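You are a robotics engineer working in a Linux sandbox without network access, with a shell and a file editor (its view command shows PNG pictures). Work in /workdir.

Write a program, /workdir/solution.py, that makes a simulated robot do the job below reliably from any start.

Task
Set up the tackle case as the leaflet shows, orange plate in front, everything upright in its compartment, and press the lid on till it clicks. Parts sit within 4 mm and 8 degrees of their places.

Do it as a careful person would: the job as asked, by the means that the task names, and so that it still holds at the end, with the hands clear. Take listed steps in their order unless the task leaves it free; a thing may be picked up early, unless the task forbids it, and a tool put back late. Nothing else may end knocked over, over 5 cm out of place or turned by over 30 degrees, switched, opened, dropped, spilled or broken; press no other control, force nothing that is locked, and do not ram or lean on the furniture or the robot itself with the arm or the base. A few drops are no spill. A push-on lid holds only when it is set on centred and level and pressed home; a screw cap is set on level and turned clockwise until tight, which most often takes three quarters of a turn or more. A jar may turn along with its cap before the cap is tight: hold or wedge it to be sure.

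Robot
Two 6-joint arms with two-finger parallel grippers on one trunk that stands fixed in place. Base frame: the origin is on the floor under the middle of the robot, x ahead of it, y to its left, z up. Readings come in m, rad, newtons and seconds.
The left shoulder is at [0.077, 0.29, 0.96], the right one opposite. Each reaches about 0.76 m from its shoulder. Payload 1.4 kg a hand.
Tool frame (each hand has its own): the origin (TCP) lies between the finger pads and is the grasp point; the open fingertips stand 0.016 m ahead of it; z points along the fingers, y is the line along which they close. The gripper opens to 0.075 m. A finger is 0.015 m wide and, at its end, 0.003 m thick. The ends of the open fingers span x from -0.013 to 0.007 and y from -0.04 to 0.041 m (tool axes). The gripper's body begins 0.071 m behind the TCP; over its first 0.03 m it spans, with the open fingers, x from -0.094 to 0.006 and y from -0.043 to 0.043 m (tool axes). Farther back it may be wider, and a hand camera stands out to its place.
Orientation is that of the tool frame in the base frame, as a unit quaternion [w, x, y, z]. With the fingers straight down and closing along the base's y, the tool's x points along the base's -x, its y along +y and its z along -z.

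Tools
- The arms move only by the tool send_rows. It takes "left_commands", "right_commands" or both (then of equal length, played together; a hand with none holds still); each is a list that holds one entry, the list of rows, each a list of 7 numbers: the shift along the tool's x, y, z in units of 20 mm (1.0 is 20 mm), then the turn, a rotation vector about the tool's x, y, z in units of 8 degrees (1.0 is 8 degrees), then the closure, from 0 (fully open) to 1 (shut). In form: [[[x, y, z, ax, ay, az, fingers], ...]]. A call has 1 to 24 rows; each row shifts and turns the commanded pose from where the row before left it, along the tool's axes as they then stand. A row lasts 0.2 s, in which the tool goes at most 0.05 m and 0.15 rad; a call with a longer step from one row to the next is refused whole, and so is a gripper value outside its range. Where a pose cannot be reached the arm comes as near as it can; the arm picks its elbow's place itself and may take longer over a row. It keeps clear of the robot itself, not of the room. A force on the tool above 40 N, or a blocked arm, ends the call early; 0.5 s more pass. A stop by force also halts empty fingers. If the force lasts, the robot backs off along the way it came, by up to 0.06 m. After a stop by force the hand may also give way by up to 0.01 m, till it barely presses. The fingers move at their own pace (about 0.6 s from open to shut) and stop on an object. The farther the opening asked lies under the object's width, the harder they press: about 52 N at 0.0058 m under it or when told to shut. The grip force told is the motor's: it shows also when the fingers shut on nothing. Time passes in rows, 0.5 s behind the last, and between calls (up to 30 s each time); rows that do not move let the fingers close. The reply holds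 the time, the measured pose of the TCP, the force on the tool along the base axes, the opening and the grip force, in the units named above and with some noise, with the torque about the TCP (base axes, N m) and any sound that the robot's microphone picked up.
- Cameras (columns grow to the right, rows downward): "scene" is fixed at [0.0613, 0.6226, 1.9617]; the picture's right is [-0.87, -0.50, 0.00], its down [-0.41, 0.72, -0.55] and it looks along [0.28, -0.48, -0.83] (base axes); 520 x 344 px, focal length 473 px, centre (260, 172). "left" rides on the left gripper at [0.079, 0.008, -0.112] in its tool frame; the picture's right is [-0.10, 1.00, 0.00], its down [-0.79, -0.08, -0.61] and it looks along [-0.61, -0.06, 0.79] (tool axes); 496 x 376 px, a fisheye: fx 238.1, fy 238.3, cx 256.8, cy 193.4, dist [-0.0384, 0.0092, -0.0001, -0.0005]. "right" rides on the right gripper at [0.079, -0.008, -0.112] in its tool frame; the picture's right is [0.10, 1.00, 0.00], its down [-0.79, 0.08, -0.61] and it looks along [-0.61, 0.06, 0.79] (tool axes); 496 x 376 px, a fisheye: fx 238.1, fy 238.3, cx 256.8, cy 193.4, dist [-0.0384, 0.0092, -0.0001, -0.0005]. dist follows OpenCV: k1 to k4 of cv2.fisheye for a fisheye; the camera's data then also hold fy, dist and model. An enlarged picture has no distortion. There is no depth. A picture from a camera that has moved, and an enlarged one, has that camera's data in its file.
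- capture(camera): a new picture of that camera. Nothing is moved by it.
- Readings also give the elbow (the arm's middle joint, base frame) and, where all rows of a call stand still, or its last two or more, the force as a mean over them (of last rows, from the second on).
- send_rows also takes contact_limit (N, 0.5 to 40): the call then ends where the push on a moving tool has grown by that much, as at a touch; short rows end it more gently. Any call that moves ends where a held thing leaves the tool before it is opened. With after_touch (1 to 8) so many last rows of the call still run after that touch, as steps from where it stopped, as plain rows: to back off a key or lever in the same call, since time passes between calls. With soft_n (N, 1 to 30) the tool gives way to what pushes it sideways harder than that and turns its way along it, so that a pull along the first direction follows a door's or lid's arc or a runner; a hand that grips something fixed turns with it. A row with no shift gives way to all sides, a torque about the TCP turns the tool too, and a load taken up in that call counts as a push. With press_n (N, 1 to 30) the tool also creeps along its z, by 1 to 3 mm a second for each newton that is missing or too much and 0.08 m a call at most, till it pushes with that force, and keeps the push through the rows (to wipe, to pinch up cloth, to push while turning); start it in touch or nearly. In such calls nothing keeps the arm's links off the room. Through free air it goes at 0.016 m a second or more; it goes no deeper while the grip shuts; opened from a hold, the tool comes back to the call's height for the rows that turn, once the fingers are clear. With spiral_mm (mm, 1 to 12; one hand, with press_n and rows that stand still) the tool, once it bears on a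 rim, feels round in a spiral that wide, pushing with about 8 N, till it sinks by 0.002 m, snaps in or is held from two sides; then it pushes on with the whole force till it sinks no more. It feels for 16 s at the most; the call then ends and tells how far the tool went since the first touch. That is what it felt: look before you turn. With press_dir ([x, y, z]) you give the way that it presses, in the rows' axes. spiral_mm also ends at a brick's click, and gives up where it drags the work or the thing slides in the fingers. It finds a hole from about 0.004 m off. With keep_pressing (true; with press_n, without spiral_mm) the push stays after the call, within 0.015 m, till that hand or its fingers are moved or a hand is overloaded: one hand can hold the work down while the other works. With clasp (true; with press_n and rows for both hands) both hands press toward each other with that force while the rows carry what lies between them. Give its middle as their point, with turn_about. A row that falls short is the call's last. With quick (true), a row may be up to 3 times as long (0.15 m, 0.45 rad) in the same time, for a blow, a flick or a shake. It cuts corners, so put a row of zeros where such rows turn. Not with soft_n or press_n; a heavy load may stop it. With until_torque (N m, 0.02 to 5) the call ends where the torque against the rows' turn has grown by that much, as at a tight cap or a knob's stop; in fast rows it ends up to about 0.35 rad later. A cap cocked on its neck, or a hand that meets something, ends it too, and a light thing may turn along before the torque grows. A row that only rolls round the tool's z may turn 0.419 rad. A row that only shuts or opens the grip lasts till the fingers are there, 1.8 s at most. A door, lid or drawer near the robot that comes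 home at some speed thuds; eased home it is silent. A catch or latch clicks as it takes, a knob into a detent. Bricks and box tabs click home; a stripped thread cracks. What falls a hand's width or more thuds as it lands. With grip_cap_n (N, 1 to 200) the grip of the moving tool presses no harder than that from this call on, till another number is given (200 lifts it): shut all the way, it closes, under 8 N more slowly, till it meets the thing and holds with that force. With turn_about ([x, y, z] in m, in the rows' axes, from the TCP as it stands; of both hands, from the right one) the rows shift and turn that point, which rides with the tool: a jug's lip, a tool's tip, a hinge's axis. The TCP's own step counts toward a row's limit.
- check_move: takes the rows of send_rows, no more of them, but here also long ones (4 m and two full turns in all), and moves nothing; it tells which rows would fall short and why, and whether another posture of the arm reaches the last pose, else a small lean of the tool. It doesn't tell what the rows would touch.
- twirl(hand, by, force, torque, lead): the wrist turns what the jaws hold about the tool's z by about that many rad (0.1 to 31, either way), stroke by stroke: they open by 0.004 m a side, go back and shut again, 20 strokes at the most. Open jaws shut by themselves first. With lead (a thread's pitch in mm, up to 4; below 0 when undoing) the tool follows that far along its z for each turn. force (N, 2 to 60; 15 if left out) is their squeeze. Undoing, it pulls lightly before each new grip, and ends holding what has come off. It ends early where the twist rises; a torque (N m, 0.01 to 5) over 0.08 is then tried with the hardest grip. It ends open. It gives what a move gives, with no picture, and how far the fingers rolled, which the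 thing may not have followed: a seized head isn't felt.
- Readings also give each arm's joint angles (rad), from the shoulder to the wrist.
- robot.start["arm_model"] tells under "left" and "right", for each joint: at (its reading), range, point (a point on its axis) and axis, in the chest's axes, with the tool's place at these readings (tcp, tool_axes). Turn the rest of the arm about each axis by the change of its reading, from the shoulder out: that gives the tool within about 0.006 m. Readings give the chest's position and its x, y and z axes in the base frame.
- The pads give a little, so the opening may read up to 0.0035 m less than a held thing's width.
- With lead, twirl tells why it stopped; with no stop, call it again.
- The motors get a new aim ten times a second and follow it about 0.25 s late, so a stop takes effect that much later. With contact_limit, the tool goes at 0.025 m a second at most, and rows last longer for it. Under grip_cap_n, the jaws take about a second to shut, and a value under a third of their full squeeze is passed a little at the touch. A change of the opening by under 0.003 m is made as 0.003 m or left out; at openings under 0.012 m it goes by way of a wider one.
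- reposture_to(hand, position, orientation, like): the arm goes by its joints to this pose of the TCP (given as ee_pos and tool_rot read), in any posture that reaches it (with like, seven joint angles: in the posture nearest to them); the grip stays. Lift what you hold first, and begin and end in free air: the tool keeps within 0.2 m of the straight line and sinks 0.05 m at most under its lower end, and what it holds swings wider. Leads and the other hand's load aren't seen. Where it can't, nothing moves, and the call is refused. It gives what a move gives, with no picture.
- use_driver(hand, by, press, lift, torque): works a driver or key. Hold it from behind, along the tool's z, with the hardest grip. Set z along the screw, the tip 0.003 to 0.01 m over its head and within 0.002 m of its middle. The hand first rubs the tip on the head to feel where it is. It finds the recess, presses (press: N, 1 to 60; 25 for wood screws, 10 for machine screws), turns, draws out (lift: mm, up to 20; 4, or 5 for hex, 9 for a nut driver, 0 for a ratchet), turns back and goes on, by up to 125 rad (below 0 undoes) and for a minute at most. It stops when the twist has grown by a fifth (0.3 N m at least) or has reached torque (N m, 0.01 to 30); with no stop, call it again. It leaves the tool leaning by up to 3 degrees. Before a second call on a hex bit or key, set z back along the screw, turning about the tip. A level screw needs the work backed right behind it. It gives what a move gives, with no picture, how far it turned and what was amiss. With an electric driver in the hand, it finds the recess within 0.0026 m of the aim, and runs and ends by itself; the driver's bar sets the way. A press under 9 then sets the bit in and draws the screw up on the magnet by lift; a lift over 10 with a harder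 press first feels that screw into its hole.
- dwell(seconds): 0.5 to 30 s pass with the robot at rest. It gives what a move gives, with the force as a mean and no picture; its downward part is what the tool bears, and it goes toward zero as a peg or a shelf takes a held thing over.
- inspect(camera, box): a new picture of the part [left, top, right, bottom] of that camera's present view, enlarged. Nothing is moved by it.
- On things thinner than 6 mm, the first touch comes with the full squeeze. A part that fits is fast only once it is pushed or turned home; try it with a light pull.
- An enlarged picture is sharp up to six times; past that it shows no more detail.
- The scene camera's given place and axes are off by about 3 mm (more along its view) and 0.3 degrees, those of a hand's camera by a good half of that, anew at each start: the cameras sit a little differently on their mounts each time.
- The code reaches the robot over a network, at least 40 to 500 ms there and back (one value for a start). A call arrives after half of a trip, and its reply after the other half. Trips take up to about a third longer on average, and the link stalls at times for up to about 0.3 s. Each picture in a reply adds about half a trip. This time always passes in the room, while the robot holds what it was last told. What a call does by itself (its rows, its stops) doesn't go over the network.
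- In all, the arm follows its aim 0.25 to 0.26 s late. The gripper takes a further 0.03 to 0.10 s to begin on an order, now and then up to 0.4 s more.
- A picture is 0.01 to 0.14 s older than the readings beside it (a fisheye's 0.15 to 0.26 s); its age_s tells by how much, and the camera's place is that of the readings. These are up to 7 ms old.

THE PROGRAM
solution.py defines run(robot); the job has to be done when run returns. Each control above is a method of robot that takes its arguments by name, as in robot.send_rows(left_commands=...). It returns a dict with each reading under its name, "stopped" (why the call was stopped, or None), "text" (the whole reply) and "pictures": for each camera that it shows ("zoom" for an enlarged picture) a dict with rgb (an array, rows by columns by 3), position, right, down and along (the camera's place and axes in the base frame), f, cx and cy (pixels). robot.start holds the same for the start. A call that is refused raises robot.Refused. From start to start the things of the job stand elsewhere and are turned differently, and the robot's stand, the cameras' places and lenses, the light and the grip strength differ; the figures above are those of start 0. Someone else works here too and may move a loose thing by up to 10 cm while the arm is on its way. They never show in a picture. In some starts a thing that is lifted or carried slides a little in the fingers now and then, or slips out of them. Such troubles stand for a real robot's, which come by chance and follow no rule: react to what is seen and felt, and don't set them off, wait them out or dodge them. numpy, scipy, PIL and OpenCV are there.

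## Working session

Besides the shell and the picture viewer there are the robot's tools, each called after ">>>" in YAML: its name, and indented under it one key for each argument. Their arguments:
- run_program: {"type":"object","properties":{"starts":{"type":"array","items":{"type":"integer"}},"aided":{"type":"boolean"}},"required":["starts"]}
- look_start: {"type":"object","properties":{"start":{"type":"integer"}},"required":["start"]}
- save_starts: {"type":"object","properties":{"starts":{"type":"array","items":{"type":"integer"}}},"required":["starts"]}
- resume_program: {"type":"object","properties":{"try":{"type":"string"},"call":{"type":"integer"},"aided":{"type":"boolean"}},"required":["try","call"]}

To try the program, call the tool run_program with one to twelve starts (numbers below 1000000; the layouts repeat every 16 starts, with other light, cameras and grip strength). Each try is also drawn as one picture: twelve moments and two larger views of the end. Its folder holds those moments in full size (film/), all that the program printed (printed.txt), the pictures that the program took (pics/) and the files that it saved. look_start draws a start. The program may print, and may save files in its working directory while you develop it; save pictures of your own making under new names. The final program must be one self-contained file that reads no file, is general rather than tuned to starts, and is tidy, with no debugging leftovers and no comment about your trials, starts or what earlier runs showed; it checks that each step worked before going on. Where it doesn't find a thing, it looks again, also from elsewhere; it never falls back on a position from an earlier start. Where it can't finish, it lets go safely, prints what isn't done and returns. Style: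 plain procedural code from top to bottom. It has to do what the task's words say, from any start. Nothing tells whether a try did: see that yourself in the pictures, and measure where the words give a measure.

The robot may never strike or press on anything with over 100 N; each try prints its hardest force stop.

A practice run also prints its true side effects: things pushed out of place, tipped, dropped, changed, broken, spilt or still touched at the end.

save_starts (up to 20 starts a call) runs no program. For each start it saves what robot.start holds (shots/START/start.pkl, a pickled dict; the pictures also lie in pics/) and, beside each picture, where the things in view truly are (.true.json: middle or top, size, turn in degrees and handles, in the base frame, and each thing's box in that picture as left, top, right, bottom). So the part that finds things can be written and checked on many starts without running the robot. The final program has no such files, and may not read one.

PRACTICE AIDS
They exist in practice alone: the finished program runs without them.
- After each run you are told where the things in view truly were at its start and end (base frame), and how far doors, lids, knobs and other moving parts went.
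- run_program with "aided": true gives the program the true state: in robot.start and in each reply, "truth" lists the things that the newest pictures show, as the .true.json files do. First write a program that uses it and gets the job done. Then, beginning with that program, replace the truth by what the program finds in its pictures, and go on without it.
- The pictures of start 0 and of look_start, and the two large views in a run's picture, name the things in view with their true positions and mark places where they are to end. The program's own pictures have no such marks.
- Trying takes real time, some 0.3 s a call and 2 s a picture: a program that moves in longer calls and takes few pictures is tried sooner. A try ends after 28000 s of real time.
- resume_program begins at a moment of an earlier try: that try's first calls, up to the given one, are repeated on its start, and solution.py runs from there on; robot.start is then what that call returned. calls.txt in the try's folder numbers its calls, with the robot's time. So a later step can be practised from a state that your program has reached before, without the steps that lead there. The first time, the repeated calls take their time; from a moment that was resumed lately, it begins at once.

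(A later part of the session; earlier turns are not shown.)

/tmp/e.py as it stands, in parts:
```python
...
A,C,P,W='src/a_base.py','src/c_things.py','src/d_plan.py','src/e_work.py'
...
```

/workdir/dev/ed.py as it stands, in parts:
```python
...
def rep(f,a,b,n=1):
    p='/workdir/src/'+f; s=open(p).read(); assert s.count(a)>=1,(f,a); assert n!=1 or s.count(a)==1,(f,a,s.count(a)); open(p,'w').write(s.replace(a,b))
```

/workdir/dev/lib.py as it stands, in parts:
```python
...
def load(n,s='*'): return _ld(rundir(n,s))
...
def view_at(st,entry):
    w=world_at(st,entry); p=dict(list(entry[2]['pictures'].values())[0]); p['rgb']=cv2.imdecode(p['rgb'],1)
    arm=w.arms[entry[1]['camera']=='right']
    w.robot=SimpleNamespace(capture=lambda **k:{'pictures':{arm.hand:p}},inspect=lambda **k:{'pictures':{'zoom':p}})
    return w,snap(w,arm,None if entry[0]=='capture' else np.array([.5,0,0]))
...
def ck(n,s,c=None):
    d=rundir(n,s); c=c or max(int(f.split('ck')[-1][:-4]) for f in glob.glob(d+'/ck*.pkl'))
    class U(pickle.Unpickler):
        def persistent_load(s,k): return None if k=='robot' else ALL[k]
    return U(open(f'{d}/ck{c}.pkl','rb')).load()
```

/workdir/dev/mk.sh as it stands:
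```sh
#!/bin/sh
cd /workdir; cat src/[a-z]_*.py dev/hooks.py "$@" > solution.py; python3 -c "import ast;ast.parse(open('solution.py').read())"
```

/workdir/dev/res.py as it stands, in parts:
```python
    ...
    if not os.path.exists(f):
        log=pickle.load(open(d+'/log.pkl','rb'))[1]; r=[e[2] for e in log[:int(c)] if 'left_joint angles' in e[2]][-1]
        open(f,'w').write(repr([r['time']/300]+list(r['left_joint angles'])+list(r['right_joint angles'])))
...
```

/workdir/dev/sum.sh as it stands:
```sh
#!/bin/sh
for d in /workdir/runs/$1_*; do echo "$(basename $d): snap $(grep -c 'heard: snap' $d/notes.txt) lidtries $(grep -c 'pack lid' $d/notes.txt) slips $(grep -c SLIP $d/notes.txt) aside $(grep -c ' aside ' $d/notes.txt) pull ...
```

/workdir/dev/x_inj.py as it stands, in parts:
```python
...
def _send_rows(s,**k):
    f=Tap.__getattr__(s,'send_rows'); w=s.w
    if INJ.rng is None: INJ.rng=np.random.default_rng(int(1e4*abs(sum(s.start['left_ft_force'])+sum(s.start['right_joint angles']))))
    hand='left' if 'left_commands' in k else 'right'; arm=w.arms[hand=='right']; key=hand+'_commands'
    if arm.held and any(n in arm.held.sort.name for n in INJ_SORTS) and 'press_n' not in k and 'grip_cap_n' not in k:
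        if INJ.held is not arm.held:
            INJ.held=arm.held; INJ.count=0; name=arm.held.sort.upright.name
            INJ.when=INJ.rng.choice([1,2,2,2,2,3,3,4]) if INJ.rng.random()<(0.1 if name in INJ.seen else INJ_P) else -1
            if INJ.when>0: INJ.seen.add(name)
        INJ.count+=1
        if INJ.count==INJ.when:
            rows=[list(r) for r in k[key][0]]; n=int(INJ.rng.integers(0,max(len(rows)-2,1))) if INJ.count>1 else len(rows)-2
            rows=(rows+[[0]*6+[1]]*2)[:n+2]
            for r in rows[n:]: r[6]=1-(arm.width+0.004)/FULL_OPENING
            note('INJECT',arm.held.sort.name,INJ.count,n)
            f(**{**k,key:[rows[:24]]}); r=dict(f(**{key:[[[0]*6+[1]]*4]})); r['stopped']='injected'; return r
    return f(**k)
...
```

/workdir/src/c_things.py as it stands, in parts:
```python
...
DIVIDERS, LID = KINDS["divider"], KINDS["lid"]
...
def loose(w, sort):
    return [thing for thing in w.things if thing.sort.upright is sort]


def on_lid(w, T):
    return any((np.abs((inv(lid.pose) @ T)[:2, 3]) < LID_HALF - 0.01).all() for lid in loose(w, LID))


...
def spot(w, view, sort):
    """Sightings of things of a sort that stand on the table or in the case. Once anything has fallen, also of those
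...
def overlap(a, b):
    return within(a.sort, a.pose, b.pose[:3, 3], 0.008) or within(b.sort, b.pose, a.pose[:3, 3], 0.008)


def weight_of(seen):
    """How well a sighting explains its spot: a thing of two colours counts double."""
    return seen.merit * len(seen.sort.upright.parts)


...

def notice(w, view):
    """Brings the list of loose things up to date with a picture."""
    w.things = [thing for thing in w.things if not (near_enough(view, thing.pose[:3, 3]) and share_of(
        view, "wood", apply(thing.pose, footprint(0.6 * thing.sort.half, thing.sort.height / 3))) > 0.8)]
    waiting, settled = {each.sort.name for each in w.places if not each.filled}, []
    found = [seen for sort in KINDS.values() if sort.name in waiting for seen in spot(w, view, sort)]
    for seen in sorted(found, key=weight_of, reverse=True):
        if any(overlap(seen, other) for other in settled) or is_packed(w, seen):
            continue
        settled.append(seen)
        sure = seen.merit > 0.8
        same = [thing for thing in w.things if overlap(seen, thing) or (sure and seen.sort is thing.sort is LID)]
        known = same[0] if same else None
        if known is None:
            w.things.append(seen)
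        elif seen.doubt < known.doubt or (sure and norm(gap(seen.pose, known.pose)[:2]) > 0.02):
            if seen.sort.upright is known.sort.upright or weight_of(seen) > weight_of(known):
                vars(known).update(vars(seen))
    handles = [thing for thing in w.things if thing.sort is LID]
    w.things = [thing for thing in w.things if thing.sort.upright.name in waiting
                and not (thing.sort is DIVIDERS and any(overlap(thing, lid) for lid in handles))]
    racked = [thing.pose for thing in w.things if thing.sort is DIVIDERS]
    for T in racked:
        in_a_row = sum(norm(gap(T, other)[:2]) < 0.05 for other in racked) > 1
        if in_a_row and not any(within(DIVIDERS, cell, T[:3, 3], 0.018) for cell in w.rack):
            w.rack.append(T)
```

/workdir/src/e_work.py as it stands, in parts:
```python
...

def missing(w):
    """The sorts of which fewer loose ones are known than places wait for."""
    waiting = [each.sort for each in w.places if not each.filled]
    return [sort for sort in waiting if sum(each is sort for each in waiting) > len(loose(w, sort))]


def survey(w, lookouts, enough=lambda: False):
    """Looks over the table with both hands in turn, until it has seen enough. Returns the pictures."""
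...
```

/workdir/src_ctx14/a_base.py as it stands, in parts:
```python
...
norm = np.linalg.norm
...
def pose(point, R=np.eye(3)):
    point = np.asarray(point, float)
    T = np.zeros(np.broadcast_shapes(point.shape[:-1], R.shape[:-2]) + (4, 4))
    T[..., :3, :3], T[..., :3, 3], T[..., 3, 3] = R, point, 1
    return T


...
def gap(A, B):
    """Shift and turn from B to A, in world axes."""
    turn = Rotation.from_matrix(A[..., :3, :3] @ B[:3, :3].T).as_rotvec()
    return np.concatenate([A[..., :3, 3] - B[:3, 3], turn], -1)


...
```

View /workdir/v/a.png

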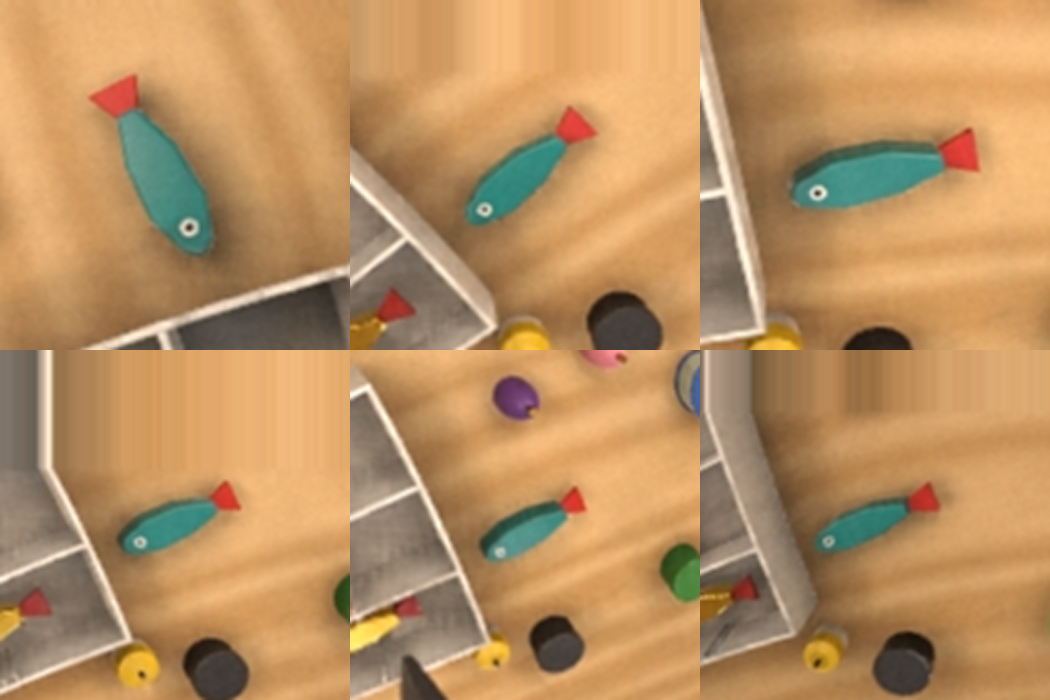

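```bash
cd /workdir/dev; python3 - <<'E'
from ed import *
rep('c_things.py','''        known = same[0] if same else None
        if known is None:
            w.things.append(seen)
        elif seen.doubt < known.doubt or (sure and norm(gap(seen.pose, known.pose)[:2]) > 0.02):
            if seen.sort.upright is known.sort.upright or weight_of(seen) > weight_of(known):
                vars(known).update(vars(seen))
''','''        if not same:
            w.things.append(seen)
        elif supersedes(w, seen, same[0]):
            vars(same[0]).update(vars(seen))
''')
rep('c_things.py','''        sure = seen.merit > 0.8
        same = [thing for thing in w.things if overlap(seen, thing) or (sure and seen.sort is thing.sort is LID)]
''','''        same = [thing for thing in w.things
                if overlap(seen, thing) or (seen.merit > 0.8 and seen.sort is thing.sort is LID)]
''')
rep('c_things.py','''def notice(w, view):''','''def supersedes(w, seen, known):
    """Whether a sighting tells more than what was known of its spot. A thing that fell may have ousted another."""
    sure = seen.merit > 0.8
    better = seen.doubt < known.doubt or (sure and norm(gap(seen.pose, known.pose)[:2]) > 0.02)
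    if seen.sort.upright is known.sort.upright:
        return better
    sought = w.upset and sure and any(sort is seen.sort.upright for sort in missing(w))
    return sought or (better and weight_of(seen) > weight_of(known))


def notice(w, view):''')
m='''def missing(w):
    """The sorts of which fewer loose ones are known than places wait for."""
    waiting = [each.sort for each in w.places if not each.filled]
    return [sort for sort in waiting if sum(each is sort for each in waiting) > len(loose(w, sort))]


'''
rep('e_work.py',m,'')
rep('c_things.py','def on_lid(w, T):',m+'def on_lid(w, T):')
E
python3 - <<'E'
from lib import *
st,log=load(88,265); W=ck(88,265)
w,v=view_at(st,log[577]); w.upset=True; w.edge=W.edge; w.rack=W.rack
for t in w.things: t.doubt=0
notice(w,v); print([(t.sort.name,t.pose[:2,3].round(3)) for t in w.things])
print(repr(float(sum(st['right_joint angles']))), repr(float(sum(st['left_joint angles']))))
E
grep -n "SLIP" -B4 ../runs/08[348]_*/notes.txt | grep -E "aside|pack|SLIP|right " | cut -c1-150 | head -30; grep -c SLIP ../runs/0{71,73,75,83,84,88}_*/notes.txt | grep -v ":0"
```

```text
[('lid', array([ 0.671, -0.408])), ('black pot', array([0.586, 0.202])), ('teal lure', array([0.482, 0.216])), ('spool', array([0.435, 0.367])), ('green pot', array([0.574, 0.321])), ('purple weight', array([0.399, 0.233])), ('pink weight', array([0.388, 0.297])), ('red bobber', array([0.392, 0.478])), ('spool', array([ 0.391, -0.574])), ('yellow bobber', array([0.559, 0.155]))]
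6.085 3.534
../runs/083_start222/notes.txt:166:508 SLIP [0.492 0.124 0.045]
../runs/083_start223/notes.txt-162-506 STOP stopped in row 14 (right hand): the held thing left the tool; the commanded pose is now the measured one
../runs/083_start223/notes.txt:163:507 SLIP [ 0.448 -0.122  0.083]
../runs/084_start235/notes.txt:11:67 SLIP [0.378 0.236 0.085]
../runs/084_start236/notes.txt:151:442 SLIP [0.33  0.289 0.07 ]
../runs/084_start248/notes.txt:272:759 SLIP [0.388 0.256 0.066]
../runs/088_start254/notes.txt:11:66 SLIP [0.501 0.121 0.079]
../runs/088_start254/notes.txt:194:567 SLIP [0.388 0.258 0.082]
../runs/088_start258/notes.txt:11:58 SLIP [0.45  0.13  0.077]
../runs/088_start265/notes.txt:184:574 SLIP [0.485 0.159 0.082]
../runs/071_start170/notes.txt:2
../runs/071_start175/notes.txt:1
../runs/071_start177/notes.txt:1
../runs/073_start181/notes.txt:2
../runs/075_start211/notes.txt:1
../runs/083_start222/notes.txt:1
../runs/083_start223/notes.txt:1
../runs/084_start235/notes.txt:1
../runs/084_start236/notes.txt:1
../runs/084_start248/notes.txt:1
../runs/088_start254/notes.txt:2
../runs/088_start258/notes.txt:1
../runs/088_start265/notes.txt:1
```

```bash
cd /workdir; sed -e "s/^INJ_SORTS,INJ_P=.*/INJ_SORTS,INJ_P=('lure','weight','lid'),0.5/" -e "s/    if arm.held and any(n in arm.held.sort.name/    if abs(sum(s.start['right_joint angles'])-6.085)+abs(sum(s.start['left_joint angles'])-3.534)>1e-6 and arm.held and any(n in arm.held.sort.name/" dev/x_inj.py > dev/x_inj2.py; dev/mk.sh dev/x_inj2.py; tail -22 solution.py | cut -c1-170 | head -9
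```

```text
    o=offset(inv(G)@flat(*t['centre'][:2],t['yaw']*DEG)); return np.r_[o[:2]*1000,o[5]/DEG*(target.sort.symmetry>0),t['tilt']].round(1)

INJ=SimpleNamespace(rng=None,held=None,when=-1,count=0,seen=set())
def _send_rows(s,**k):
    f=Tap.__getattr__(s,'send_rows'); w=s.w
    if INJ.rng is None: INJ.rng=np.random.default_rng(int(1e4*abs(sum(s.start['left_ft_force'])+sum(s.start['right_joint angles']))))
    hand='left' if 'left_commands' in k else 'right'; arm=w.arms[hand=='right']; key=hand+'_commands'
    if abs(sum(s.start['right_joint angles'])-6.085)+abs(sum(s.start['left_joint angles'])-3.534)>1e-6 and arm.held and any(n in arm.held.sort.name for n in INJ_SORTS) an
        if INJ.held is not arm.held:
```

>>> run_program:
  starts: [265,269,270,271,272,273,274,275,276,277,278,279]

```text
start 265: the program ran to its end; ended at 1412 s after 914 calls; force stops 0; side effects: none; picture: runs/089_start265/film.png
truly, at the start (base frame, m): tackle case middle [0.563, -0.063, 0.761], turned 98.0 degrees; divider middle [0.428, -0.272, 0.766], turned -94.0 degrees; divider middle [0.425, -0.308, 0.766], turned -94.0 degrees; divider middle [0.422, -0.344, 0.766], turned -94.0 degrees; divider middle [0.42, -0.38, 0.766], turned -94.0 degrees; divider middle [0.417, -0.416, 0.766], turned -94.0 degrees; divider middle [0.414, -0.452, 0.766], turned -94.0 degrees; gold jigging lure middle [0.729, 0.24, 0.748], turned -27.0 degrees; teal jigging lure middle [0.612, 0.133, 0.748], turned 178.0 degrees; green bait pot middle [0.581, 0.321, 0.752], turned 98.0 degrees; blue line spool middle [0.444, 0.367, 0.749], turned 95.0 degrees; blue line spool middle [0.387, -0.121, 0.749], turned 88.0 degrees; black bait pot middle [0.595, 0.201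, 0.752], turned 66.0 degrees; red bobber middle [0.384, -0.008, 0.757], turned 1.0 degrees; yellow bobber middle [0.503, 0.212, 0.757], turned 87.0 degrees; pink depth weight middle [0.453, 0.144, 0.755], turned 19.0 degrees
truly, at the end (base frame, m): tackle case middle [0.435, 0.022, 0.761], turned -91.0 degrees; divider middle [0.498, 0.022, 0.762], turned -90.0 degrees; divider middle [0.376, -0.045, 0.762], turned -91.0 degrees; divider middle [0.437, 0.09, 0.762], turned -91.0 degrees; divider middle [0.436, -0.046, 0.762], turned -91.0 degrees; divider middle [0.376, 0.022, 0.762], turned -91.0 degrees; divider middle [0.377, 0.091, 0.762], turned -91.0 degrees; gold jigging lure middle [0.499, 0.089, 0.752], turned -90.0 degrees; teal jigging lure middle [0.498, -0.05, 0.752], turned -91.0 degrees; green bait pot middle [0.438, 0.126, 0.756], turned 99.0 degrees; blue line spool middle [0.438, 0.053, 0.753], turned 79.0 degrees; blue line spool middle [0.436, -0.009, 0.753], turned 58.0 degrees; black bait pot middle [0.436, -0.082, 0.756], turned 80.0 degrees; red bobber middle [0.377, 0.126, 0.761], turned 45.0 degrees; yellow bobber middle [0.377, 0.057, 0.761], turned 102.0 degrees; pink depth weight middle [0.375, -0.01, 0.759], turned 47.0 degrees

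start 269: the program ran to its end; ended at 2592 s after 1317 calls; force stops 0; side effects: none; picture: runs/089_start269/film.png
truly, at the start (base frame, m): tackle case middle [0.596, -0.195, 0.761], turned 85.0 degrees; divider middle [0.42, -0.348, 0.766], turned -93.0 degrees; divider middle [0.418, -0.384, 0.766], turned -93.0 degrees; divider middle [0.415, -0.42, 0.766], turned -93.0 degrees; divider middle [0.413, -0.456, 0.766], turned -93.0 degrees; divider middle [0.411, -0.492, 0.766], turned -93.0 degrees; divider middle [0.409, -0.528, 0.766], turned -93.0 degrees; gold jigging lure middle [0.438, 0.152, 0.748], turned 131.0 degrees; teal jigging lure middle [0.404, 0.059, 0.748], turned -156.0 degrees; green bait pot middle [0.44, -0.162, 0.752], turned -62.0 degrees; blue line spool middle [0.365, -0.67, 0.749], turned -163.0 degrees; black bait pot middle [0.521, 0.191, 0.752], turned -5.0 degrees; red bobber middle [0.42, -0.031, 0.757], turned 126.0 degrees; pink depth weight middle [0.59, 0.216, 0.755], turned -12.0 degrees; purple depth weight middle [0.543, 0.042, 0.755], turned 33.0 degrees; case lid middle [0.619, -0.55, 0.758], turned 94.0 degrees
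truly, at the end (base frame, m): tackle case middle [0.431, -0.016, 0.761], turned -88.0 degrees; divider middle [0.494, -0.013, 0.762], turned -87.0 degrees; divider middle [0.375, -0.087, 0.762], turned -88.0 degrees; divider middle [0.43, 0.053, 0.762], turned -88.0 degrees; divider middle [0.369, 0.049, 0.762], turned -88.0 degrees; divider middle [0.372, -0.019, 0.762], turned -88.0 degrees; divider middle [0.435, -0.084, 0.762], turned -88.0 degrees; gold jigging lure middle [0.491, 0.056, 0.752], turned -88.0 degrees; teal jigging lure middle [0.496, -0.083, 0.752], turned -87.0 degrees; green bait pot middle [0.426, 0.087, 0.756], turned 1.0 degrees; blue line spool middle [0.431, 0.016, 0.753], turned -67.0 degrees; blue line spool middle [0.433, -0.048, 0.753], turned -114.0 degrees; black bait pot middle [0.436, -0.121, 0.756], turned 12.0 degrees; red bobber middle [0.367, 0.084, 0.761], turned 130.0 degrees; yellow bobber middle [0.37, 0.016, 0.761], turned -32.0 degrees; pink depth weight middle [0.374, -0.052, 0.759], turned 147.0 degrees

start 270: the program ran to its end; ended at 1692 s after 1028 calls; force stops 0; side effects: none; picture: runs/089_start270/film.png
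truly, at the start (base frame, m): tackle case middle [0.533, -0.067, 0.761], turned -89.0 degrees; divider middle [0.38, -0.279, 0.766], turned -99.0 degrees; divider middle [0.375, -0.314, 0.766], turned -99.0 degrees; divider middle [0.369, -0.35, 0.766], turned -99.0 degrees; divider middle [0.364, -0.385, 0.766], turned -99.0 degrees; divider middle [0.358, -0.421, 0.766], turned -99.0 degrees; divider middle [0.353, -0.457, 0.766], turned -99.0 degrees; gold jigging lure middle [0.414, 0.162, 0.748], turned -153.0 degrees; teal jigging lure middle [0.51, 0.124, 0.748], turned -134.0 degrees; green bait pot middle [0.353, 0.091, 0.752], turned 10.0 degrees; blue line spool middle [0.613, 0.254, 0.749], turned 69.0 degrees; blue line spool middle [0.375, -0.165, 0.749], turned 82.0 degrees; black bait pot middle [0.711, 0.137, 0.752], turned 111.0 degrees; red bobber middle [0.36, -0.069, 0.757], turned 112.0 degrees; yellow bobber middle [0.47, 0.281, 0.757], turned -154.0 degrees; pink depth weight middle [0.507, 0.392, 0.755], turned -164.0 degrees
truly, at the end (base frame, m): tackle case middle [0.435, 0.063, 0.761], turned -91.0 degrees; divider middle [0.377, 0.133, 0.762], turned -91.0 degrees; divider middle [0.374, -0.005, 0.762], turned -91.0 degrees; divider middle [0.375, 0.064, 0.762], turned -91.0 degrees; divider middle [0.434, -0.006, 0.762], turned -91.0 degrees; divider middle [0.438, 0.131, 0.762], turned -91.0 degrees; divider middle [0.497, 0.061, 0.762], turned -91.0 degrees; gold jigging lure middle [0.498, 0.128, 0.752], turned -91.0 degrees; teal jigging lure middle [0.496, -0.008, 0.752], turned -91.0 degrees; green bait pot middle [0.439, 0.166, 0.756], turned 119.0 degrees; blue line spool middle [0.437, 0.095, 0.753], turned 98.0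 degrees; blue line spool middle [0.435, 0.03, 0.753], turned 66.0 degrees; black bait pot middle [0.433, -0.041, 0.756], turned 154.0 degrees; red bobber middle [0.378, 0.168, 0.761], turned 126.0 degrees; yellow bobber middle [0.377, 0.097, 0.761], turned -155.0 degrees; pink depth weight middle [0.375, 0.03, 0.759], turned 89.0 degrees

start 271: the program ran to its end; ended at 1717 s after 1092 calls; force stops 0; side effects: none; picture: runs/089_start271/film.png
truly, at the start (base frame, m): tackle case middle [0.558, -0.118, 0.761], turned -85.0 degrees; divider middle [0.367, -0.313, 0.766], turned -97.0 degrees; divider middle [0.362, -0.348, 0.766], turned -97.0 degrees; divider middle [0.358, -0.384, 0.766], turned -97.0 degrees; divider middle [0.353, -0.42, 0.766], turned -97.0 degrees; divider middle [0.348, -0.456, 0.766], turned -97.0 degrees; divider middle [0.344, -0.491, 0.766], turned -97.0 degrees; gold jigging lure middle [0.659, 0.107, 0.748], turned 151.0 degrees; teal jigging lure middle [0.63, 0.18, 0.748], turned 155.0 degrees; green bait pot middle [0.401, 0.015, 0.752], turned -95.0 degrees; blue line spool middle [0.425, 0.246, 0.749], turned -105.0 degrees; blue line spool middle [0.387, -0.175, 0.749], turned 11.0 degrees; black bait pot middle [0.567, 0.322, 0.752], turned 74.0 degrees; red bobber middle [0.342, -0.236, 0.757], turned 3.0 degrees; yellow bobber middle [0.328, 0.235, 0.757], turned 51.0 degrees; pink depth weight middle [0.527, 0.238, 0.755], turned 15.0 degrees
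truly, at the end (base frame, m): tackle case middle [0.433, 0.02, 0.761], turned -90.0 degrees; divider middle [0.373, -0.049, 0.762], turned -90.0 degrees; divider middle [0.374, 0.02, 0.762], turned -90.0 degrees; divider middle [0.435, -0.049, 0.762], turned -90.0 degrees; divider middle [0.435, 0.088, 0.762], turned -90.0 degrees; divider middle [0.374, 0.088, 0.762], turned -90.0 degrees; divider middle [0.495, 0.02, 0.762], turned -90.0 degrees; gold jigging lure middle [0.496, 0.088, 0.752], turned -90.0 degrees; teal jigging lure middle [0.495, -0.05, 0.752], turned -90.0 degrees; green bait pot middle [0.434, 0.124, 0.756], turned -63.0 degrees; blue line spool middle [0.435, 0.051, 0.753], turned -135.0 degrees; blue line spool middle [0.435, -0.012, 0.753], turned -5.0 degrees; black bait pot middle [0.434, -0.083, 0.756], turned 148.0 degrees; red bobber middle [0.373, 0.123, 0.761], turned -73.0 degrees; yellow bobber middle [0.373, 0.055, 0.761], turned 127.0 degrees; pink depth weight middle [0.373, -0.014, 0.759], turned -1.0 degrees

start 272: the program ran to its end; ended at 1752 s after 940 calls; force stops 0; side effects: none; picture: runs/089_start272/film.png
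truly, at the start (base frame, m): tackle case middle [0.569, -0.122, 0.761], turned -84.0 degrees; divider middle [0.369, -0.329, 0.766], turned -89.0 degrees; divider middle [0.37, -0.365, 0.766], turned -89.0 degrees; divider middle [0.37, -0.401, 0.766], turned -89.0 degrees; divider middle [0.371, -0.437, 0.766], turned -89.0 degrees; divider middle [0.371, -0.473, 0.766], turned -89.0 degrees; divider middle [0.372, -0.509, 0.766], turned -89.0 degrees; gold jigging lure middle [0.381, 0.325, 0.748], turned 135.0 degrees; teal jigging lure middle [0.329, -0.002, 0.748], turned -88.0 degrees; green bait pot middle [0.472, 0.097, 0.752], turned 74.0 degrees; blue line spool middle [0.506, 0.224, 0.749], turned 178.0 degrees; blue line spool middle [0.414, -0.159, 0.749], turned -84.0 degrees; black bait pot middle [0.435, 0.166, 0.752], turned -60.0 degrees; red bobber middle [0.326, -0.161, 0.757], turned -110.0 degrees; yellow bobber middle [0.612, 0.193, 0.757], turned 51.0 degrees; pink depth weight middle [0.636, 0.101, 0.755], turned 165.0 degrees
truly, at the end (base frame, m): tackle case middle [0.447, -0.01, 0.761], turned -90.0 degrees; divider middle [0.387, -0.078, 0.762], turned -91.0 degrees; divider middle [0.387, -0.01, 0.762], turned -90.0 degrees; divider middle [0.389, 0.059, 0.762], turned -91.0 degrees; divider middle [0.448, -0.079, 0.762], turned -90.0 degrees; divider middle [0.509, -0.011, 0.762], turned -90.0 degrees; divider middle [0.449, 0.059, 0.762], turned -90.0 degrees; gold jigging lure middle [0.511, 0.057, 0.752], turned -91.0 degrees; teal jigging lure middle [0.508, -0.082, 0.752], turned -90.0 degrees; green bait pot middle [0.45, 0.092, 0.756], turned 58.0 degrees; blue line spool middle [0.449, 0.022, 0.753], turned -151.0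 degrees; blue line spool middle [0.449, -0.041, 0.753], turned -85.0 degrees; black bait pot middle [0.446, -0.114, 0.756], turned 13.0 degrees; red bobber middle [0.388, 0.094, 0.761], turned -126.0 degrees; yellow bobber middle [0.389, 0.024, 0.761], turned 45.0 degrees; pink depth weight middle [0.387, -0.043, 0.759], turned 103.0 degrees

start 273: the program ran to its end; ended at 1731 s after 1094 calls; force stops 0; side effects: none; picture: runs/089_start273/film.png
truly, at the start (base frame, m): tackle case middle [0.56, 0.048, 0.761], turned -99.0 degrees; divider middle [0.351, -0.227, 0.766], turned -81.0 degrees; divider middle [0.357, -0.262, 0.766], turned -81.0 degrees; divider middle [0.362, -0.298, 0.766], turned -81.0 degrees; divider middle [0.368, -0.333, 0.766], turned -81.0 degrees; divider middle [0.374, -0.369, 0.766], turned -81.0 degrees; divider middle [0.38, -0.404, 0.766], turned -81.0 degrees; gold jigging lure middle [0.557, 0.316, 0.748], turned -128.0 degrees; teal jigging lure middle [0.362, 0.104, 0.748], turned 16.0 degrees; green bait pot middle [0.365, -0.073, 0.752], turned 54.0 degrees; blue line spool middle [0.581, 0.428, 0.749], turned -115.0 degrees; blue line spool middle [0.343, 0.032, 0.749], turned -170.0 degrees; black bait pot middle [0.656, 0.272, 0.752], turned -35.0 degrees; red bobber middle [0.387, 0.167, 0.757], turned -113.0 degrees; yellow bobber middle [0.337, 0.284, 0.757], turned -26.0 degrees; pink depth weight middle [0.413, 0.027, 0.755], turned 9.0 degrees
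truly, at the end (base frame, m): tackle case middle [0.445, 0.055, 0.761], turned -90.0 degrees; divider middle [0.386, -0.014, 0.762], turned -90.0 degrees; divider middle [0.447, -0.014, 0.762], turned -90.0 degrees; divider middle [0.386, 0.055, 0.762], turned -90.0 degrees; divider middle [0.386, 0.123, 0.762], turned -90.0 degrees; divider middle [0.446, 0.124, 0.762], turned -90.0 degrees; divider middle [0.507, 0.055, 0.762], turned -90.0 degrees; gold jigging lure middle [0.507, 0.124, 0.752], turned -90.0 degrees; teal jigging lure middle [0.507, -0.016, 0.752], turned -90.0 degrees; green bait pot middle [0.444, 0.159, 0.756], turned 11.0 degrees; blue line spool middle [0.449, 0.024, 0.753], turned 164.0 degrees; blue line spool middle [0.446, 0.087, 0.753], turned -125.0 degrees; black bait pot middle [0.446, -0.048, 0.756], turned -5.0 degrees; red bobber middle [0.386, 0.158, 0.761], turned -108.0 degrees; yellow bobber middle [0.386, 0.089, 0.761], turned 65.0 degrees; pink depth weight middle [0.387, 0.021, 0.759], turned 13.0 degrees

start 274: the program ran to its end; ended at 1610 s after 1005 calls; force stops 0; side effects: none; picture: runs/089_start274/film.png
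truly, at the start (base frame, m): tackle case middle [0.616, 0.066, 0.761], turned 79.0 degrees; divider middle [0.381, -0.216, 0.766], turned -91.0 degrees; divider middle [0.381, -0.252, 0.766], turned -91.0 degrees; divider middle [0.381, -0.288, 0.766], turned -91.0 degrees; divider middle [0.381, -0.324, 0.766], turned -91.0 degrees; divider middle [0.38, -0.36, 0.766], turned -91.0 degrees; divider middle [0.38, -0.396, 0.766], turned -91.0 degrees; gold jigging lure middle [0.385, 0.222, 0.748], turned 55.0 degrees; teal jigging lure middle [0.596, 0.436, 0.748], turned 96.0 degrees; green bait pot middle [0.508, 0.334, 0.752], turned 43.0 degrees; blue line spool middle [0.595, 0.349, 0.749], turned -36.0 degrees; blue line spool middle [0.443, -0.081, 0.749], turned -113.0 degrees; black bait pot middle [0.42, 0.314, 0.752], turned 3.0 degrees; red bobber middle [0.397, 0.059, 0.757], turned -71.0 degrees; yellow bobber middle [0.454, 0.215, 0.757], turned 148.0 degrees; pink depth weight middle [0.773, 0.246, 0.755], turned -65.0 degrees
truly, at the end (base frame, m): tackle case middle [0.431, 0.068, 0.761], turned -88.0 degrees; divider middle [0.43, 0.136, 0.762], turned -88.0 degrees; divider middle [0.369, 0.134, 0.762], turned -88.0 degrees; divider middle [0.371, 0.065, 0.762], turned -88.0 degrees; divider middle [0.374, -0.004, 0.762], turned -88.0 degrees; divider middle [0.435, -0.001, 0.762], turned -88.0 degrees; divider middle [0.493, 0.07, 0.762], turned -88.0 degrees; gold jigging lure middle [0.49, 0.137, 0.752], turned -88.0 degrees; teal jigging lure middle [0.496, -0.001, 0.752], turned -88.0 degrees; green bait pot middle [0.429, 0.171, 0.756], turned 60.0 degrees; blue line spool middle [0.432, 0.099, 0.753], turned -78.0 degrees; blue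 line spool middle [0.433, 0.035, 0.753], turned -141.0 degrees; black bait pot middle [0.436, -0.036, 0.756], turned -39.0 degrees; red bobber middle [0.367, 0.169, 0.761], turned -9.0 degrees; yellow bobber middle [0.37, 0.1, 0.761], turned -165.0 degrees; pink depth weight middle [0.372, 0.03, 0.759], turned -148.0 degrees

start 275: the program ran to its end; ended at 1871 s after 940 calls; force stops 0; side effects: none; picture: runs/089_start275/film.png
truly, at the start (base frame, m): tackle case middle [0.569, -0.124, 0.761], turned -87.0 degrees; divider middle [0.337, -0.305, 0.766], turned -76.0 degrees; divider middle [0.346, -0.34, 0.766], turned -76.0 degrees; divider middle [0.355, -0.375, 0.766], turned -76.0 degrees; divider middle [0.364, -0.41, 0.766], turned -76.0 degrees; divider middle [0.372, -0.445, 0.766], turned -76.0 degrees; divider middle [0.381, -0.48, 0.766], turned -76.0 degrees; gold jigging lure middle [0.404, -0.073, 0.748], turned 125.0 degrees; teal jigging lure middle [0.347, 0.108, 0.748], turned 177.0 degrees; green bait pot middle [0.424, 0.009, 0.752], turned -102.0 degrees; blue line spool middle [0.551, 0.256, 0.749], turned 94.0 degrees; blue line spool middle [0.412, -0.172, 0.749], turned -170.0 degrees; black bait pot middle [0.311, 0.184, 0.752], turned -89.0 degrees; red bobber middle [0.617, 0.09, 0.757], turned -150.0 degrees; yellow bobber middle [0.515, 0.127, 0.757], turned -99.0 degrees; pink depth weight middle [0.709, 0.181, 0.755], turned 81.0 degrees
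truly, at the end (base frame, m): tackle case middle [0.428, -0.071, 0.761], turned -91.0 degrees; divider middle [0.368, -0.07, 0.762], turned -91.0 degrees; divider middle [0.367, -0.139, 0.762], turned -91.0 degrees; divider middle [0.37, -0.001, 0.762], turned -91.0 degrees; divider middle [0.429, -0.14, 0.762], turned -91.0 degrees; divider middle [0.431, -0.003, 0.762], turned -91.0 degrees; divider middle [0.49, -0.072, 0.762], turned -91.0 degrees; gold jigging lure middle [0.492, -0.004, 0.752], turned -90.0 degrees; teal jigging lure middle [0.491, -0.142, 0.752], turned -92.0 degrees; green bait pot middle [0.432, 0.032, 0.756], turned 2.0 degrees; blue line spool middle [0.429, -0.103, 0.753], turned 93.0 degrees; blue line spool middle [0.43, -0.039, 0.753], turned -171.0 degrees; black bait pot middle [0.427, -0.175, 0.756], turned -166.0 degrees; red bobber middle [0.371, 0.034, 0.761], turned -106.0 degrees; yellow bobber middle [0.371, -0.036, 0.761], turned -100.0 degrees; pink depth weight middle [0.368, -0.103, 0.759], turned -144.0 degrees

start 276: the program ran to its end; ended at 2220 s after 1347 calls; force stops 1, the hardest at 40 N; side effects: none; picture: runs/089_start276/film.png
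truly, at the start (base frame, m): tackle case middle [0.607, 0.048, 0.761], turned -89.0 degrees; divider middle [0.463, -0.227, 0.766], turned -88.0 degrees; divider middle [0.464, -0.263, 0.766], turned -88.0 degrees; divider middle [0.465, -0.299, 0.766], turned -88.0 degrees; divider middle [0.467, -0.335, 0.766], turned -88.0 degrees; divider middle [0.468, -0.371, 0.766], turned -88.0 degrees; divider middle [0.469, -0.407, 0.766], turned -88.0 degrees; gold jigging lure middle [0.692, 0.258, 0.748], turned 73.0 degrees; teal jigging lure middle [0.471, 0.366, 0.748], turned -129.0 degrees; green bait pot middle [0.435, 0.211, 0.752], turned 50.0 degrees; blue line spool middle [0.708, 0.486, 0.749], turned 67.0 degrees; blue line spool middle [0.435, -0.095, 0.749], turned 62.0 degrees; black bait pot middle [0.782, 0.318, 0.752], turned 156.0 degrees; red bobber middle [0.54, 0.265, 0.757], turned -66.0 degrees; yellow bobber middle [0.756, 0.389, 0.757], turned 6.0 degrees; pink depth weight middle [0.553, 0.338, 0.755], turned -39.0 degrees
truly, at the end (base frame, m): tackle case middle [0.458, 0.056, 0.761], turned -81.0 degrees; divider middle [0.389, 0.114, 0.762], turned -81.0 degrees; divider middle [0.449, 0.123, 0.762], turned -81.0 degrees; divider middle [0.411, -0.021, 0.762], turned -81.0 degrees; divider middle [0.399, 0.047, 0.762], turned -81.0 degrees; divider middle [0.471, -0.012, 0.762], turned -81.0 degrees; divider middle [0.519, 0.066, 0.762], turned -81.0 degrees; gold jigging lure middle [0.507, 0.133, 0.752], turned -81.0 degrees; teal jigging lure middle [0.53, -0.004, 0.752], turned -80.0 degrees; green bait pot middle [0.442, 0.158, 0.756], turned 89.0 degrees; blue line spool middle [0.464, 0.025, 0.753], turned 76.0 degrees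; blue line spool middle [0.454, 0.087, 0.753], turned 41.0 degrees; black bait pot middle [0.475, -0.046, 0.756], turned 45.0 degrees; red bobber middle [0.383, 0.148, 0.761], turned -11.0 degrees; yellow bobber middle [0.394, 0.08, 0.761], turned 15.0 degrees; pink depth weight middle [0.403, 0.013, 0.759], turned -34.0 degrees

start 277: the program ran to its end; ended at 1974 s after 1137 calls; force stops 0; side effects: none; picture: runs/089_start277/film.png
truly, at the start (base frame, m): tackle case middle [0.55, -0.027, 0.761], turned -93.0 degrees; divider middle [0.37, -0.3, 0.766], turned -90.0 degrees; divider middle [0.37, -0.336, 0.766], turned -90.0 degrees; divider middle [0.37, -0.372, 0.766], turned -90.0 degrees; divider middle [0.37, -0.408, 0.766], turned -90.0 degrees; divider middle [0.37, -0.444, 0.766], turned -90.0 degrees; divider middle [0.37, -0.48, 0.766], turned -90.0 degrees; gold jigging lure middle [0.732, 0.192, 0.748], turned 174.0 degrees; teal jigging lure middle [0.373, 0.132, 0.748], turned -150.0 degrees; green bait pot middle [0.4, 0.018, 0.752], turned -116.0 degrees; blue line spool middle [0.43, 0.358, 0.749], turned -168.0 degrees; blue line spool middle [0.362, -0.198, 0.749], turned -180.0 degrees; black bait pot middle [0.519, 0.335, 0.752], turned -29.0 degrees; red bobber middle [0.308, -0.36, 0.757], turned 5.0 degrees; yellow bobber middle [0.551, 0.241, 0.757], turned -88.0 degrees; pink depth weight middle [0.607, 0.185, 0.755], turned 61.0 degrees
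truly, at the end (base frame, m): tackle case middle [0.437, -0.013, 0.761], turned -90.0 degrees; divider middle [0.377, -0.082, 0.762], turned -90.0 degrees; divider middle [0.439, -0.082, 0.762], turned -90.0 degrees; divider middle [0.378, 0.056, 0.762], turned -90.0 degrees; divider middle [0.378, -0.013, 0.762], turned -90.0 degrees; divider middle [0.499, -0.013, 0.762], turned -90.0 degrees; divider middle [0.438, 0.055, 0.762], turned -90.0 degrees; gold jigging lure middle [0.498, 0.056, 0.752], turned -90.0 degrees; teal jigging lure middle [0.499, -0.082, 0.752], turned -90.0 degrees; green bait pot middle [0.441, 0.089, 0.756], turned -56.0 degrees; blue line spool middle [0.438, 0.019, 0.753], turned -97.0 degrees; blue line spool middle [0.438, -0.045, 0.753], turned 105.0 degrees; black bait pot middle [0.436, -0.116, 0.756], turned -89.0 degrees; red bobber middle [0.378, 0.091, 0.761], turned 95.0 degrees; yellow bobber middle [0.378, 0.022, 0.761], turned -103.0 degrees; pink depth weight middle [0.377, -0.047, 0.759], turned 76.0 degrees

start 278: the program ran to its end; ended at 1637 s after 808 calls; force stops 0; side effects: none; picture: runs/089_start278/film.png
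truly, at the start (base frame, m): tackle case middle [0.544, -0.104, 0.761], turned -90.0 degrees; divider middle [0.345, -0.329, 0.766], turned -84.0 degrees; divider middle [0.348, -0.365, 0.766], turned -84.0 degrees; divider middle [0.352, -0.401, 0.766], turned -84.0 degrees; divider middle [0.356, -0.437, 0.766], turned -84.0 degrees; divider middle [0.359, -0.472, 0.766], turned -84.0 degrees; divider middle [0.363, -0.508, 0.766], turned -84.0 degrees; gold jigging lure middle [0.581, 0.333, 0.748], turned 44.0 degrees; teal jigging lure middle [0.399, -0.065, 0.748], turned 83.0 degrees; green bait pot middle [0.59, 0.155, 0.752], turned -113.0 degrees; blue line spool middle [0.414, 0.18, 0.749], turned 137.0 degrees; blue line spool middle [0.31, -0.238, 0.749], turned 169.0 degrees; black bait pot middle [0.406, -0.179, 0.752], turned -73.0 degrees; red bobber middle [0.366, 0.11, 0.757], turned -96.0 degrees; yellow bobber middle [0.393, 0.042, 0.757], turned -89.0 degrees; pink depth weight middle [0.734, 0.142, 0.755], turned -55.0 degrees
truly, at the end (base frame, m): tackle case middle [0.438, -0.067, 0.761], turned -90.0 degrees; divider middle [0.379, -0.136, 0.762], turned -90.0 degrees; divider middle [0.378, -0.067, 0.762], turned -90.0 degrees; divider middle [0.378, 0.001, 0.762], turned -90.0 degrees; divider middle [0.439, -0.135, 0.762], turned -90.0 degrees; divider middle [0.439, 0.001, 0.762], turned -90.0 degrees; divider middle [0.501, -0.066, 0.762], turned -90.0 degrees; gold jigging lure middle [0.501, 0.002, 0.752], turned -90.0 degrees; teal jigging lure middle [0.5, -0.136, 0.752], turned -90.0 degrees; green bait pot middle [0.438, 0.036, 0.756], turned -98.0 degrees; blue line spool middle [0.439, -0.035, 0.753], turned 152.0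 degrees; blue line spool middle [0.441, -0.099, 0.753], turned -132.0 degrees; black bait pot middle [0.44, -0.17, 0.756], turned -88.0 degrees; red bobber middle [0.378, 0.036, 0.761], turned -171.0 degrees; yellow bobber middle [0.379, -0.033, 0.761], turned -45.0 degrees; pink depth weight middle [0.377, -0.102, 0.759], turned 47.0 degrees

start 279: the program ran to its end; ended at 1716 s after 1133 calls; force stops 0; side effects: none; picture: runs/089_start279/film.png
truly, at the start (base frame, m): tackle case middle [0.662, 0.055, 0.761], turned -91.0 degrees; divider middle [0.492, -0.081, 0.766], turned -93.0 degrees; divider middle [0.49, -0.117, 0.766], turned -93.0 degrees; divider middle [0.488, -0.153, 0.766], turned -93.0 degrees; divider middle [0.486, -0.189, 0.766], turned -93.0 degrees; divider middle [0.484, -0.225, 0.766], turned -93.0 degrees; divider middle [0.482, -0.26, 0.766], turned -93.0 degrees; gold jigging lure middle [0.649, 0.415, 0.748], turned -112.0 degrees; teal jigging lure middle [0.491, 0.403, 0.748], turned -75.0 degrees; green bait pot middle [0.468, 0.246, 0.752], turned -30.0 degrees; blue line spool middle [0.644, 0.301, 0.749], turned -180.0 degrees; blue line spool middle [0.474, 0.18, 0.749], turned 92.0 degrees; black bait pot middle [0.426, 0.101, 0.752], turned -119.0 degrees; red bobber middle [0.531, 0.048, 0.757], turned -87.0 degrees; yellow bobber middle [0.473, 0.021, 0.757], turned 137.0 degrees; pink depth weight middle [0.757, 0.36, 0.755], turned -11.0 degrees
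truly, at the end (base frame, m): tackle case middle [0.478, 0.101, 0.761], turned -88.0 degrees; divider middle [0.54, 0.104, 0.762], turned -87.0 degrees; divider middle [0.477, 0.169, 0.762], turned -88.0 degrees; divider middle [0.483, 0.033, 0.762], turned -88.0 degrees; divider middle [0.422, 0.03, 0.762], turned -88.0 degrees; divider middle [0.415, 0.167, 0.762], turned -87.0 degrees; divider middle [0.418, 0.098, 0.762], turned -88.0 degrees; gold jigging lure middle [0.536, 0.171, 0.752], turned -87.0 degrees; teal jigging lure middle [0.543, 0.032, 0.752], turned -88.0 degrees; green bait pot middle [0.474, 0.204, 0.756], turned -28.0 degrees; blue line spool middle [0.481, 0.068, 0.753], turned -177.0 degrees; blue line spool middle [0.478, 0.133, 0.753], turned 95.0 degrees; black bait pot middle [0.483, -0.003, 0.756], turned -87.0 degrees; red bobber middle [0.414, 0.201, 0.761], turned -84.0 degrees; yellow bobber middle [0.417, 0.134, 0.761], turned 124.0 degrees; pink depth weight middle [0.419, 0.064, 0.759], turned -52.0 degrees
```

```bash
cd /workdir/dev; ./sum.sh 089; grep -c INJECT ../runs/089_*/notes.txt | tr '\n' ' '; cat ../runs/089_*/printed.txt; grep -h STOP ../runs/089_start276/notes.txt | cut -c1-160; for s in 269 276; do grep -E "INJECT|SLIP|pack |aside|right |STOP" ../runs/089_start$s/notes.txt | cut -c1-130 | grep -v divider | tail -42; echo; done
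```

```text
089_start265: snap 1 lidtries 2 slips 0 aside 7 pull 0 packs 24 stops 0 moved 0 heard:       1 heard: snap 
089_start269: snap 1 lidtries 1 slips 4 aside 11 pull 0 packs 27 stops 0 moved 0 heard:       1 heard: snap 
089_start270: snap 1 lidtries 2 slips 2 aside 8 pull 0 packs 23 stops 2 moved 0 heard:       1 heard: snap 
089_start271: snap 1 lidtries 2 slips 5 aside 9 pull 0 packs 25 stops 0 moved 0 heard:       1 heard: snap 
089_start272: snap 1 lidtries 1 slips 4 aside 2 pull 0 packs 22 stops 1 moved 0 heard:       1 heard: snap 
089_start273: snap 1 lidtries 2 slips 5 aside 7 pull 0 packs 21 stops 1 moved 0 heard:       1 heard: snap 
089_start274: snap 1 lidtries 1 slips 3 aside 7 pull 0 packs 22 stops 2 moved 0 heard:       1 heard: snap 
089_start275: snap 1 lidtries 1 slips 2 aside 6 pull 0 packs 19 stops 0 moved 0 heard:       1 heard: snap 
089_start276: snap 1 lidtries 3 slips 10 aside 8 pull 0 packs 31 stops 1 moved 0 heard:       1 heard: snap 
089_start277: snap 1 lidtries 1 slips 3 aside 6 pull 0 packs 21 stops 0 moved 0 heard:       1 heard: snap 
089_start278: snap 1 lidtries 3 slips 1 aside 4 pull 0 packs 21 stops 1 moved 0 heard:       1 heard: snap 
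089_start279: snap 1 lidtries 4 slips 2 aside 11 pull 1 packs 27 stops 0 moved 0 heard:       1 heard: snap 
../runs/089_start265/notes.txt:0 ../runs/089_start269/notes.txt:4 ../runs/089_start270/notes.txt:1 ../runs/089_start271/notes.txt:5 ../runs/089_start272/notes.txt:3 ../runs/089_start273/notes.txt:4 ../runs/089_start274/notes.txt:1 ../runs/089_start275/notes.txt:2 ../runs/089_start276/notes.txt:10 ../runs/089_start277/notes.txt:3 ../runs/089_start278/notes.txt:0 ../runs/089_start279/notes.txt:2 739 STOP stopped in row 7 (left hand): the force on the tool passed its limit at 40 N (the readings are from after the stop); the commanded pose is now the meas
66 aside gold lure [0.437 0.156] ('left', array([0.39, 0.23]), np.float64(0.0))
81 INJECT gold lure 3 0
83 SLIP [0.383 0.23  0.079]
89 aside purple weight [0.542 0.046] ('left', array([0.39, 0.32]), np.float64(0.0))
117 aside spool [0.623 0.07 ] ('left', array([0.42, 0.41]), np.float64(0.6))
145 aside teal lure [0.403 0.063] ('left', array([0.51, 0.29]), np.float64(0.0))
160 INJECT teal lure 3 0
162 SLIP [0.504 0.29  0.08 ]
168 aside green pot [ 0.44  -0.158] ('right', array([ 0.33, -0.25]), np.float64(0.0))
197 aside red bobber [ 0.419 -0.028] ('left', array([0.33, 0.38]), np.float64(0.0))
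230 stroke right [0.03  0.037] 25 29
252 stroke right [-0.03  -0.035] 11 11
521 pack gold lure ('right', array([0.389, 0.23 ]), np.float64(13.4), 35)
564 pack teal lure None
564 aside teal lure [0.508 0.288] ('left', array([0.51, 0.32]), np.float64(0.1))
596 pack teal lure ('left', array([0.511, 0.319]), np.float64(3.4), 30)
632 pack green pot ('right', array([ 0.327, -0.251]), np.float64(1.7), 20)
678 pack spool ('left', array([0.42 , 0.411]), np.float64(2.2), 20)
712 pack spool ('right', array([ 0.365, -0.668]), np.float64(2.2), 20)
752 pack black pot ('left', array([0.519, 0.195]), np.float64(2.0), 25)
788 pack red bobber ('left', array([0.327, 0.38 ]), np.float64(0.3), 20)
823 pack yellow bobber None
823 aside yellow bobber [0.708 0.131] ('left', array([0.42, 0.23]), np.float64(1.9))
855 pack yellow bobber ('left', array([0.417, 0.231]), np.float64(0.2), 20)
889 pack pink weight ('left', array([0.587, 0.222]), np.float64(0.4), 20)
937 pack purple weight ('left', array([0.387, 0.321]), np.float64(0.4), 20)
950 INJECT purple weight 3 4
952 SLIP [ 0.368 -0.093  0.082]
968 pack purple weight None
977 aside purple weight [ 0.379 -0.06 ] ('left', array([ 0.39, -0.22]), np.float64(7.3))
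992 pack purple weight None
1004 aside purple weight [ 0.384 -0.063] ('left', array([ 0.39, -0.25]), np.float64(7.2))
1044 aside pink weight [ 0.371 -0.048] ('right', array([ 0.33, -0.25]), np.float64(0.1))
1073 right purple weight at 116, 0 [ 0.439 -0.247] -122 None
1073 right purple weight at 116, 0 [ 0.439 -0.247] -122 ('right', array([ 0.51 , -0.268]), np.float64(4.3), 54)
1105 pack purple weight ('right', array([ 0.509, -0.287]), np.float64(0.4), 20)
1181 pack pink weight ('right', array([ 0.33, -0.25]), np.float64(0.4), 20)
1195 INJECT pink weight 3 0
1197 SLIP [ 0.368 -0.049  0.08 ]
1211 pack pink weight ('left', array([ 0.37 , -0.049]), np.float64(0.8), 20)
1281 pack lid ('right', array([ 0.621, -0.546]), np.float64(4.2), 20)

662 aside spool [0.698 0.486] ('left', array([0.42 , 0.555]), np.float64(1.7))
695 pack spool ('left', array([0.423, 0.556]), np.float64(2.3), 20)
729 pack black pot None
729 aside black pot [0.774 0.318] ('left', array([0.42 , 0.585]), np.float64(5.4))
739 pack black pot None
739 aside black pot [0.78  0.318] ('left', array([0.42 , 0.315]), np.float64(8.0))
739 STOP stopped in row 7 (left hand): the force on the tool passed its limit at 40 N (the readings are from after the stop); the 
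776 pack black pot ('left', array([0.418, 0.316]), np.float64(1.4), 20)
817 pack red bobber ('left', array([0.531, 0.263]), np.float64(0.2), 20)
854 pack yellow bobber None
854 aside yellow bobber [0.747 0.389] ('left', array([0.42 , 0.555]), np.float64(2.8))
886 pack yellow bobber ('left', array([0.419, 0.555]), np.float64(0.4), 20)
920 pack pink weight ('left', array([0.543, 0.338]), np.float64(0.4), 20)
931 INJECT pink weight 1 6
933 SLIP [0.542 0.337 0.081]
943 right pink weight at 116, 0 [0.506 0.342] 173 None
943 right pink weight at 116, 0 [0.506 0.342] 173 ('left', array([0.48 , 0.358]), np.float64(2.6), 54)
978 pack pink weight ('left', array([0.479, 0.336]), np.float64(0.5), 20)
989 INJECT pink weight 1 6
991 SLIP [0.477 0.335 0.083]
1001 right pink weight at 116, 0 [0.439 0.353] 158 None
1001 right pink weight at 116, 0 [0.439 0.353] 158 ('left', array([0.42 , 0.358]), np.float64(3.3), 54)
1015 INJECT pink weight at 116, 0 2 11
1017 SLIP [0.423 0.347 0.08 ]
1027 right pink weight at 116, 0 [0.386 0.321] 107 None
1027 right pink weight at 116, 0 [0.386 0.321] 107 ('left', array([0.45 , 0.358]), np.float64(3.4), 54)
1035 right pink weight at 116, 0 [0.388 0.318] 117 None
1035 right pink weight at 116, 0 [0.388 0.318] 117 ('left', array([0.42 , 0.272]), np.float64(3.8), 54)
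1067 pack pink weight ('left', array([0.417, 0.293]), np.float64(0.8), 15)
1106 right purple weight at 116, 0 [0.413 0.447] -107 None
1106 right purple weight at 116, 0 [0.413 0.447] -107 ('left', array([0.42 , 0.478]), np.float64(3.2), 54)
1139 pack purple weight ('left', array([0.42 , 0.454]), np.float64(0.4), 20)
1154 INJECT purple weight 4 0
1156 SLIP [ 0.407 -0.061  0.084]
1173 pack purple weight ('left', array([ 0.405, -0.055]), np.float64(0.9), 20)
1249 pack lid ('right', array([ 0.638, -0.305]), np.float64(2.8), 20)
1271 INJECT lid 4 0
1273 SLIP [0.451 0.05  0.097]
1286 pack lid ('left', array([0.448, 0.047]), np.float64(0.0), 15)
1299 INJECT lid 2 0
1301 SLIP [0.438 0.056 0.117]
1311 pack lid ('right', array([0.442, 0.052]), np.float64(0.2), 20)
```

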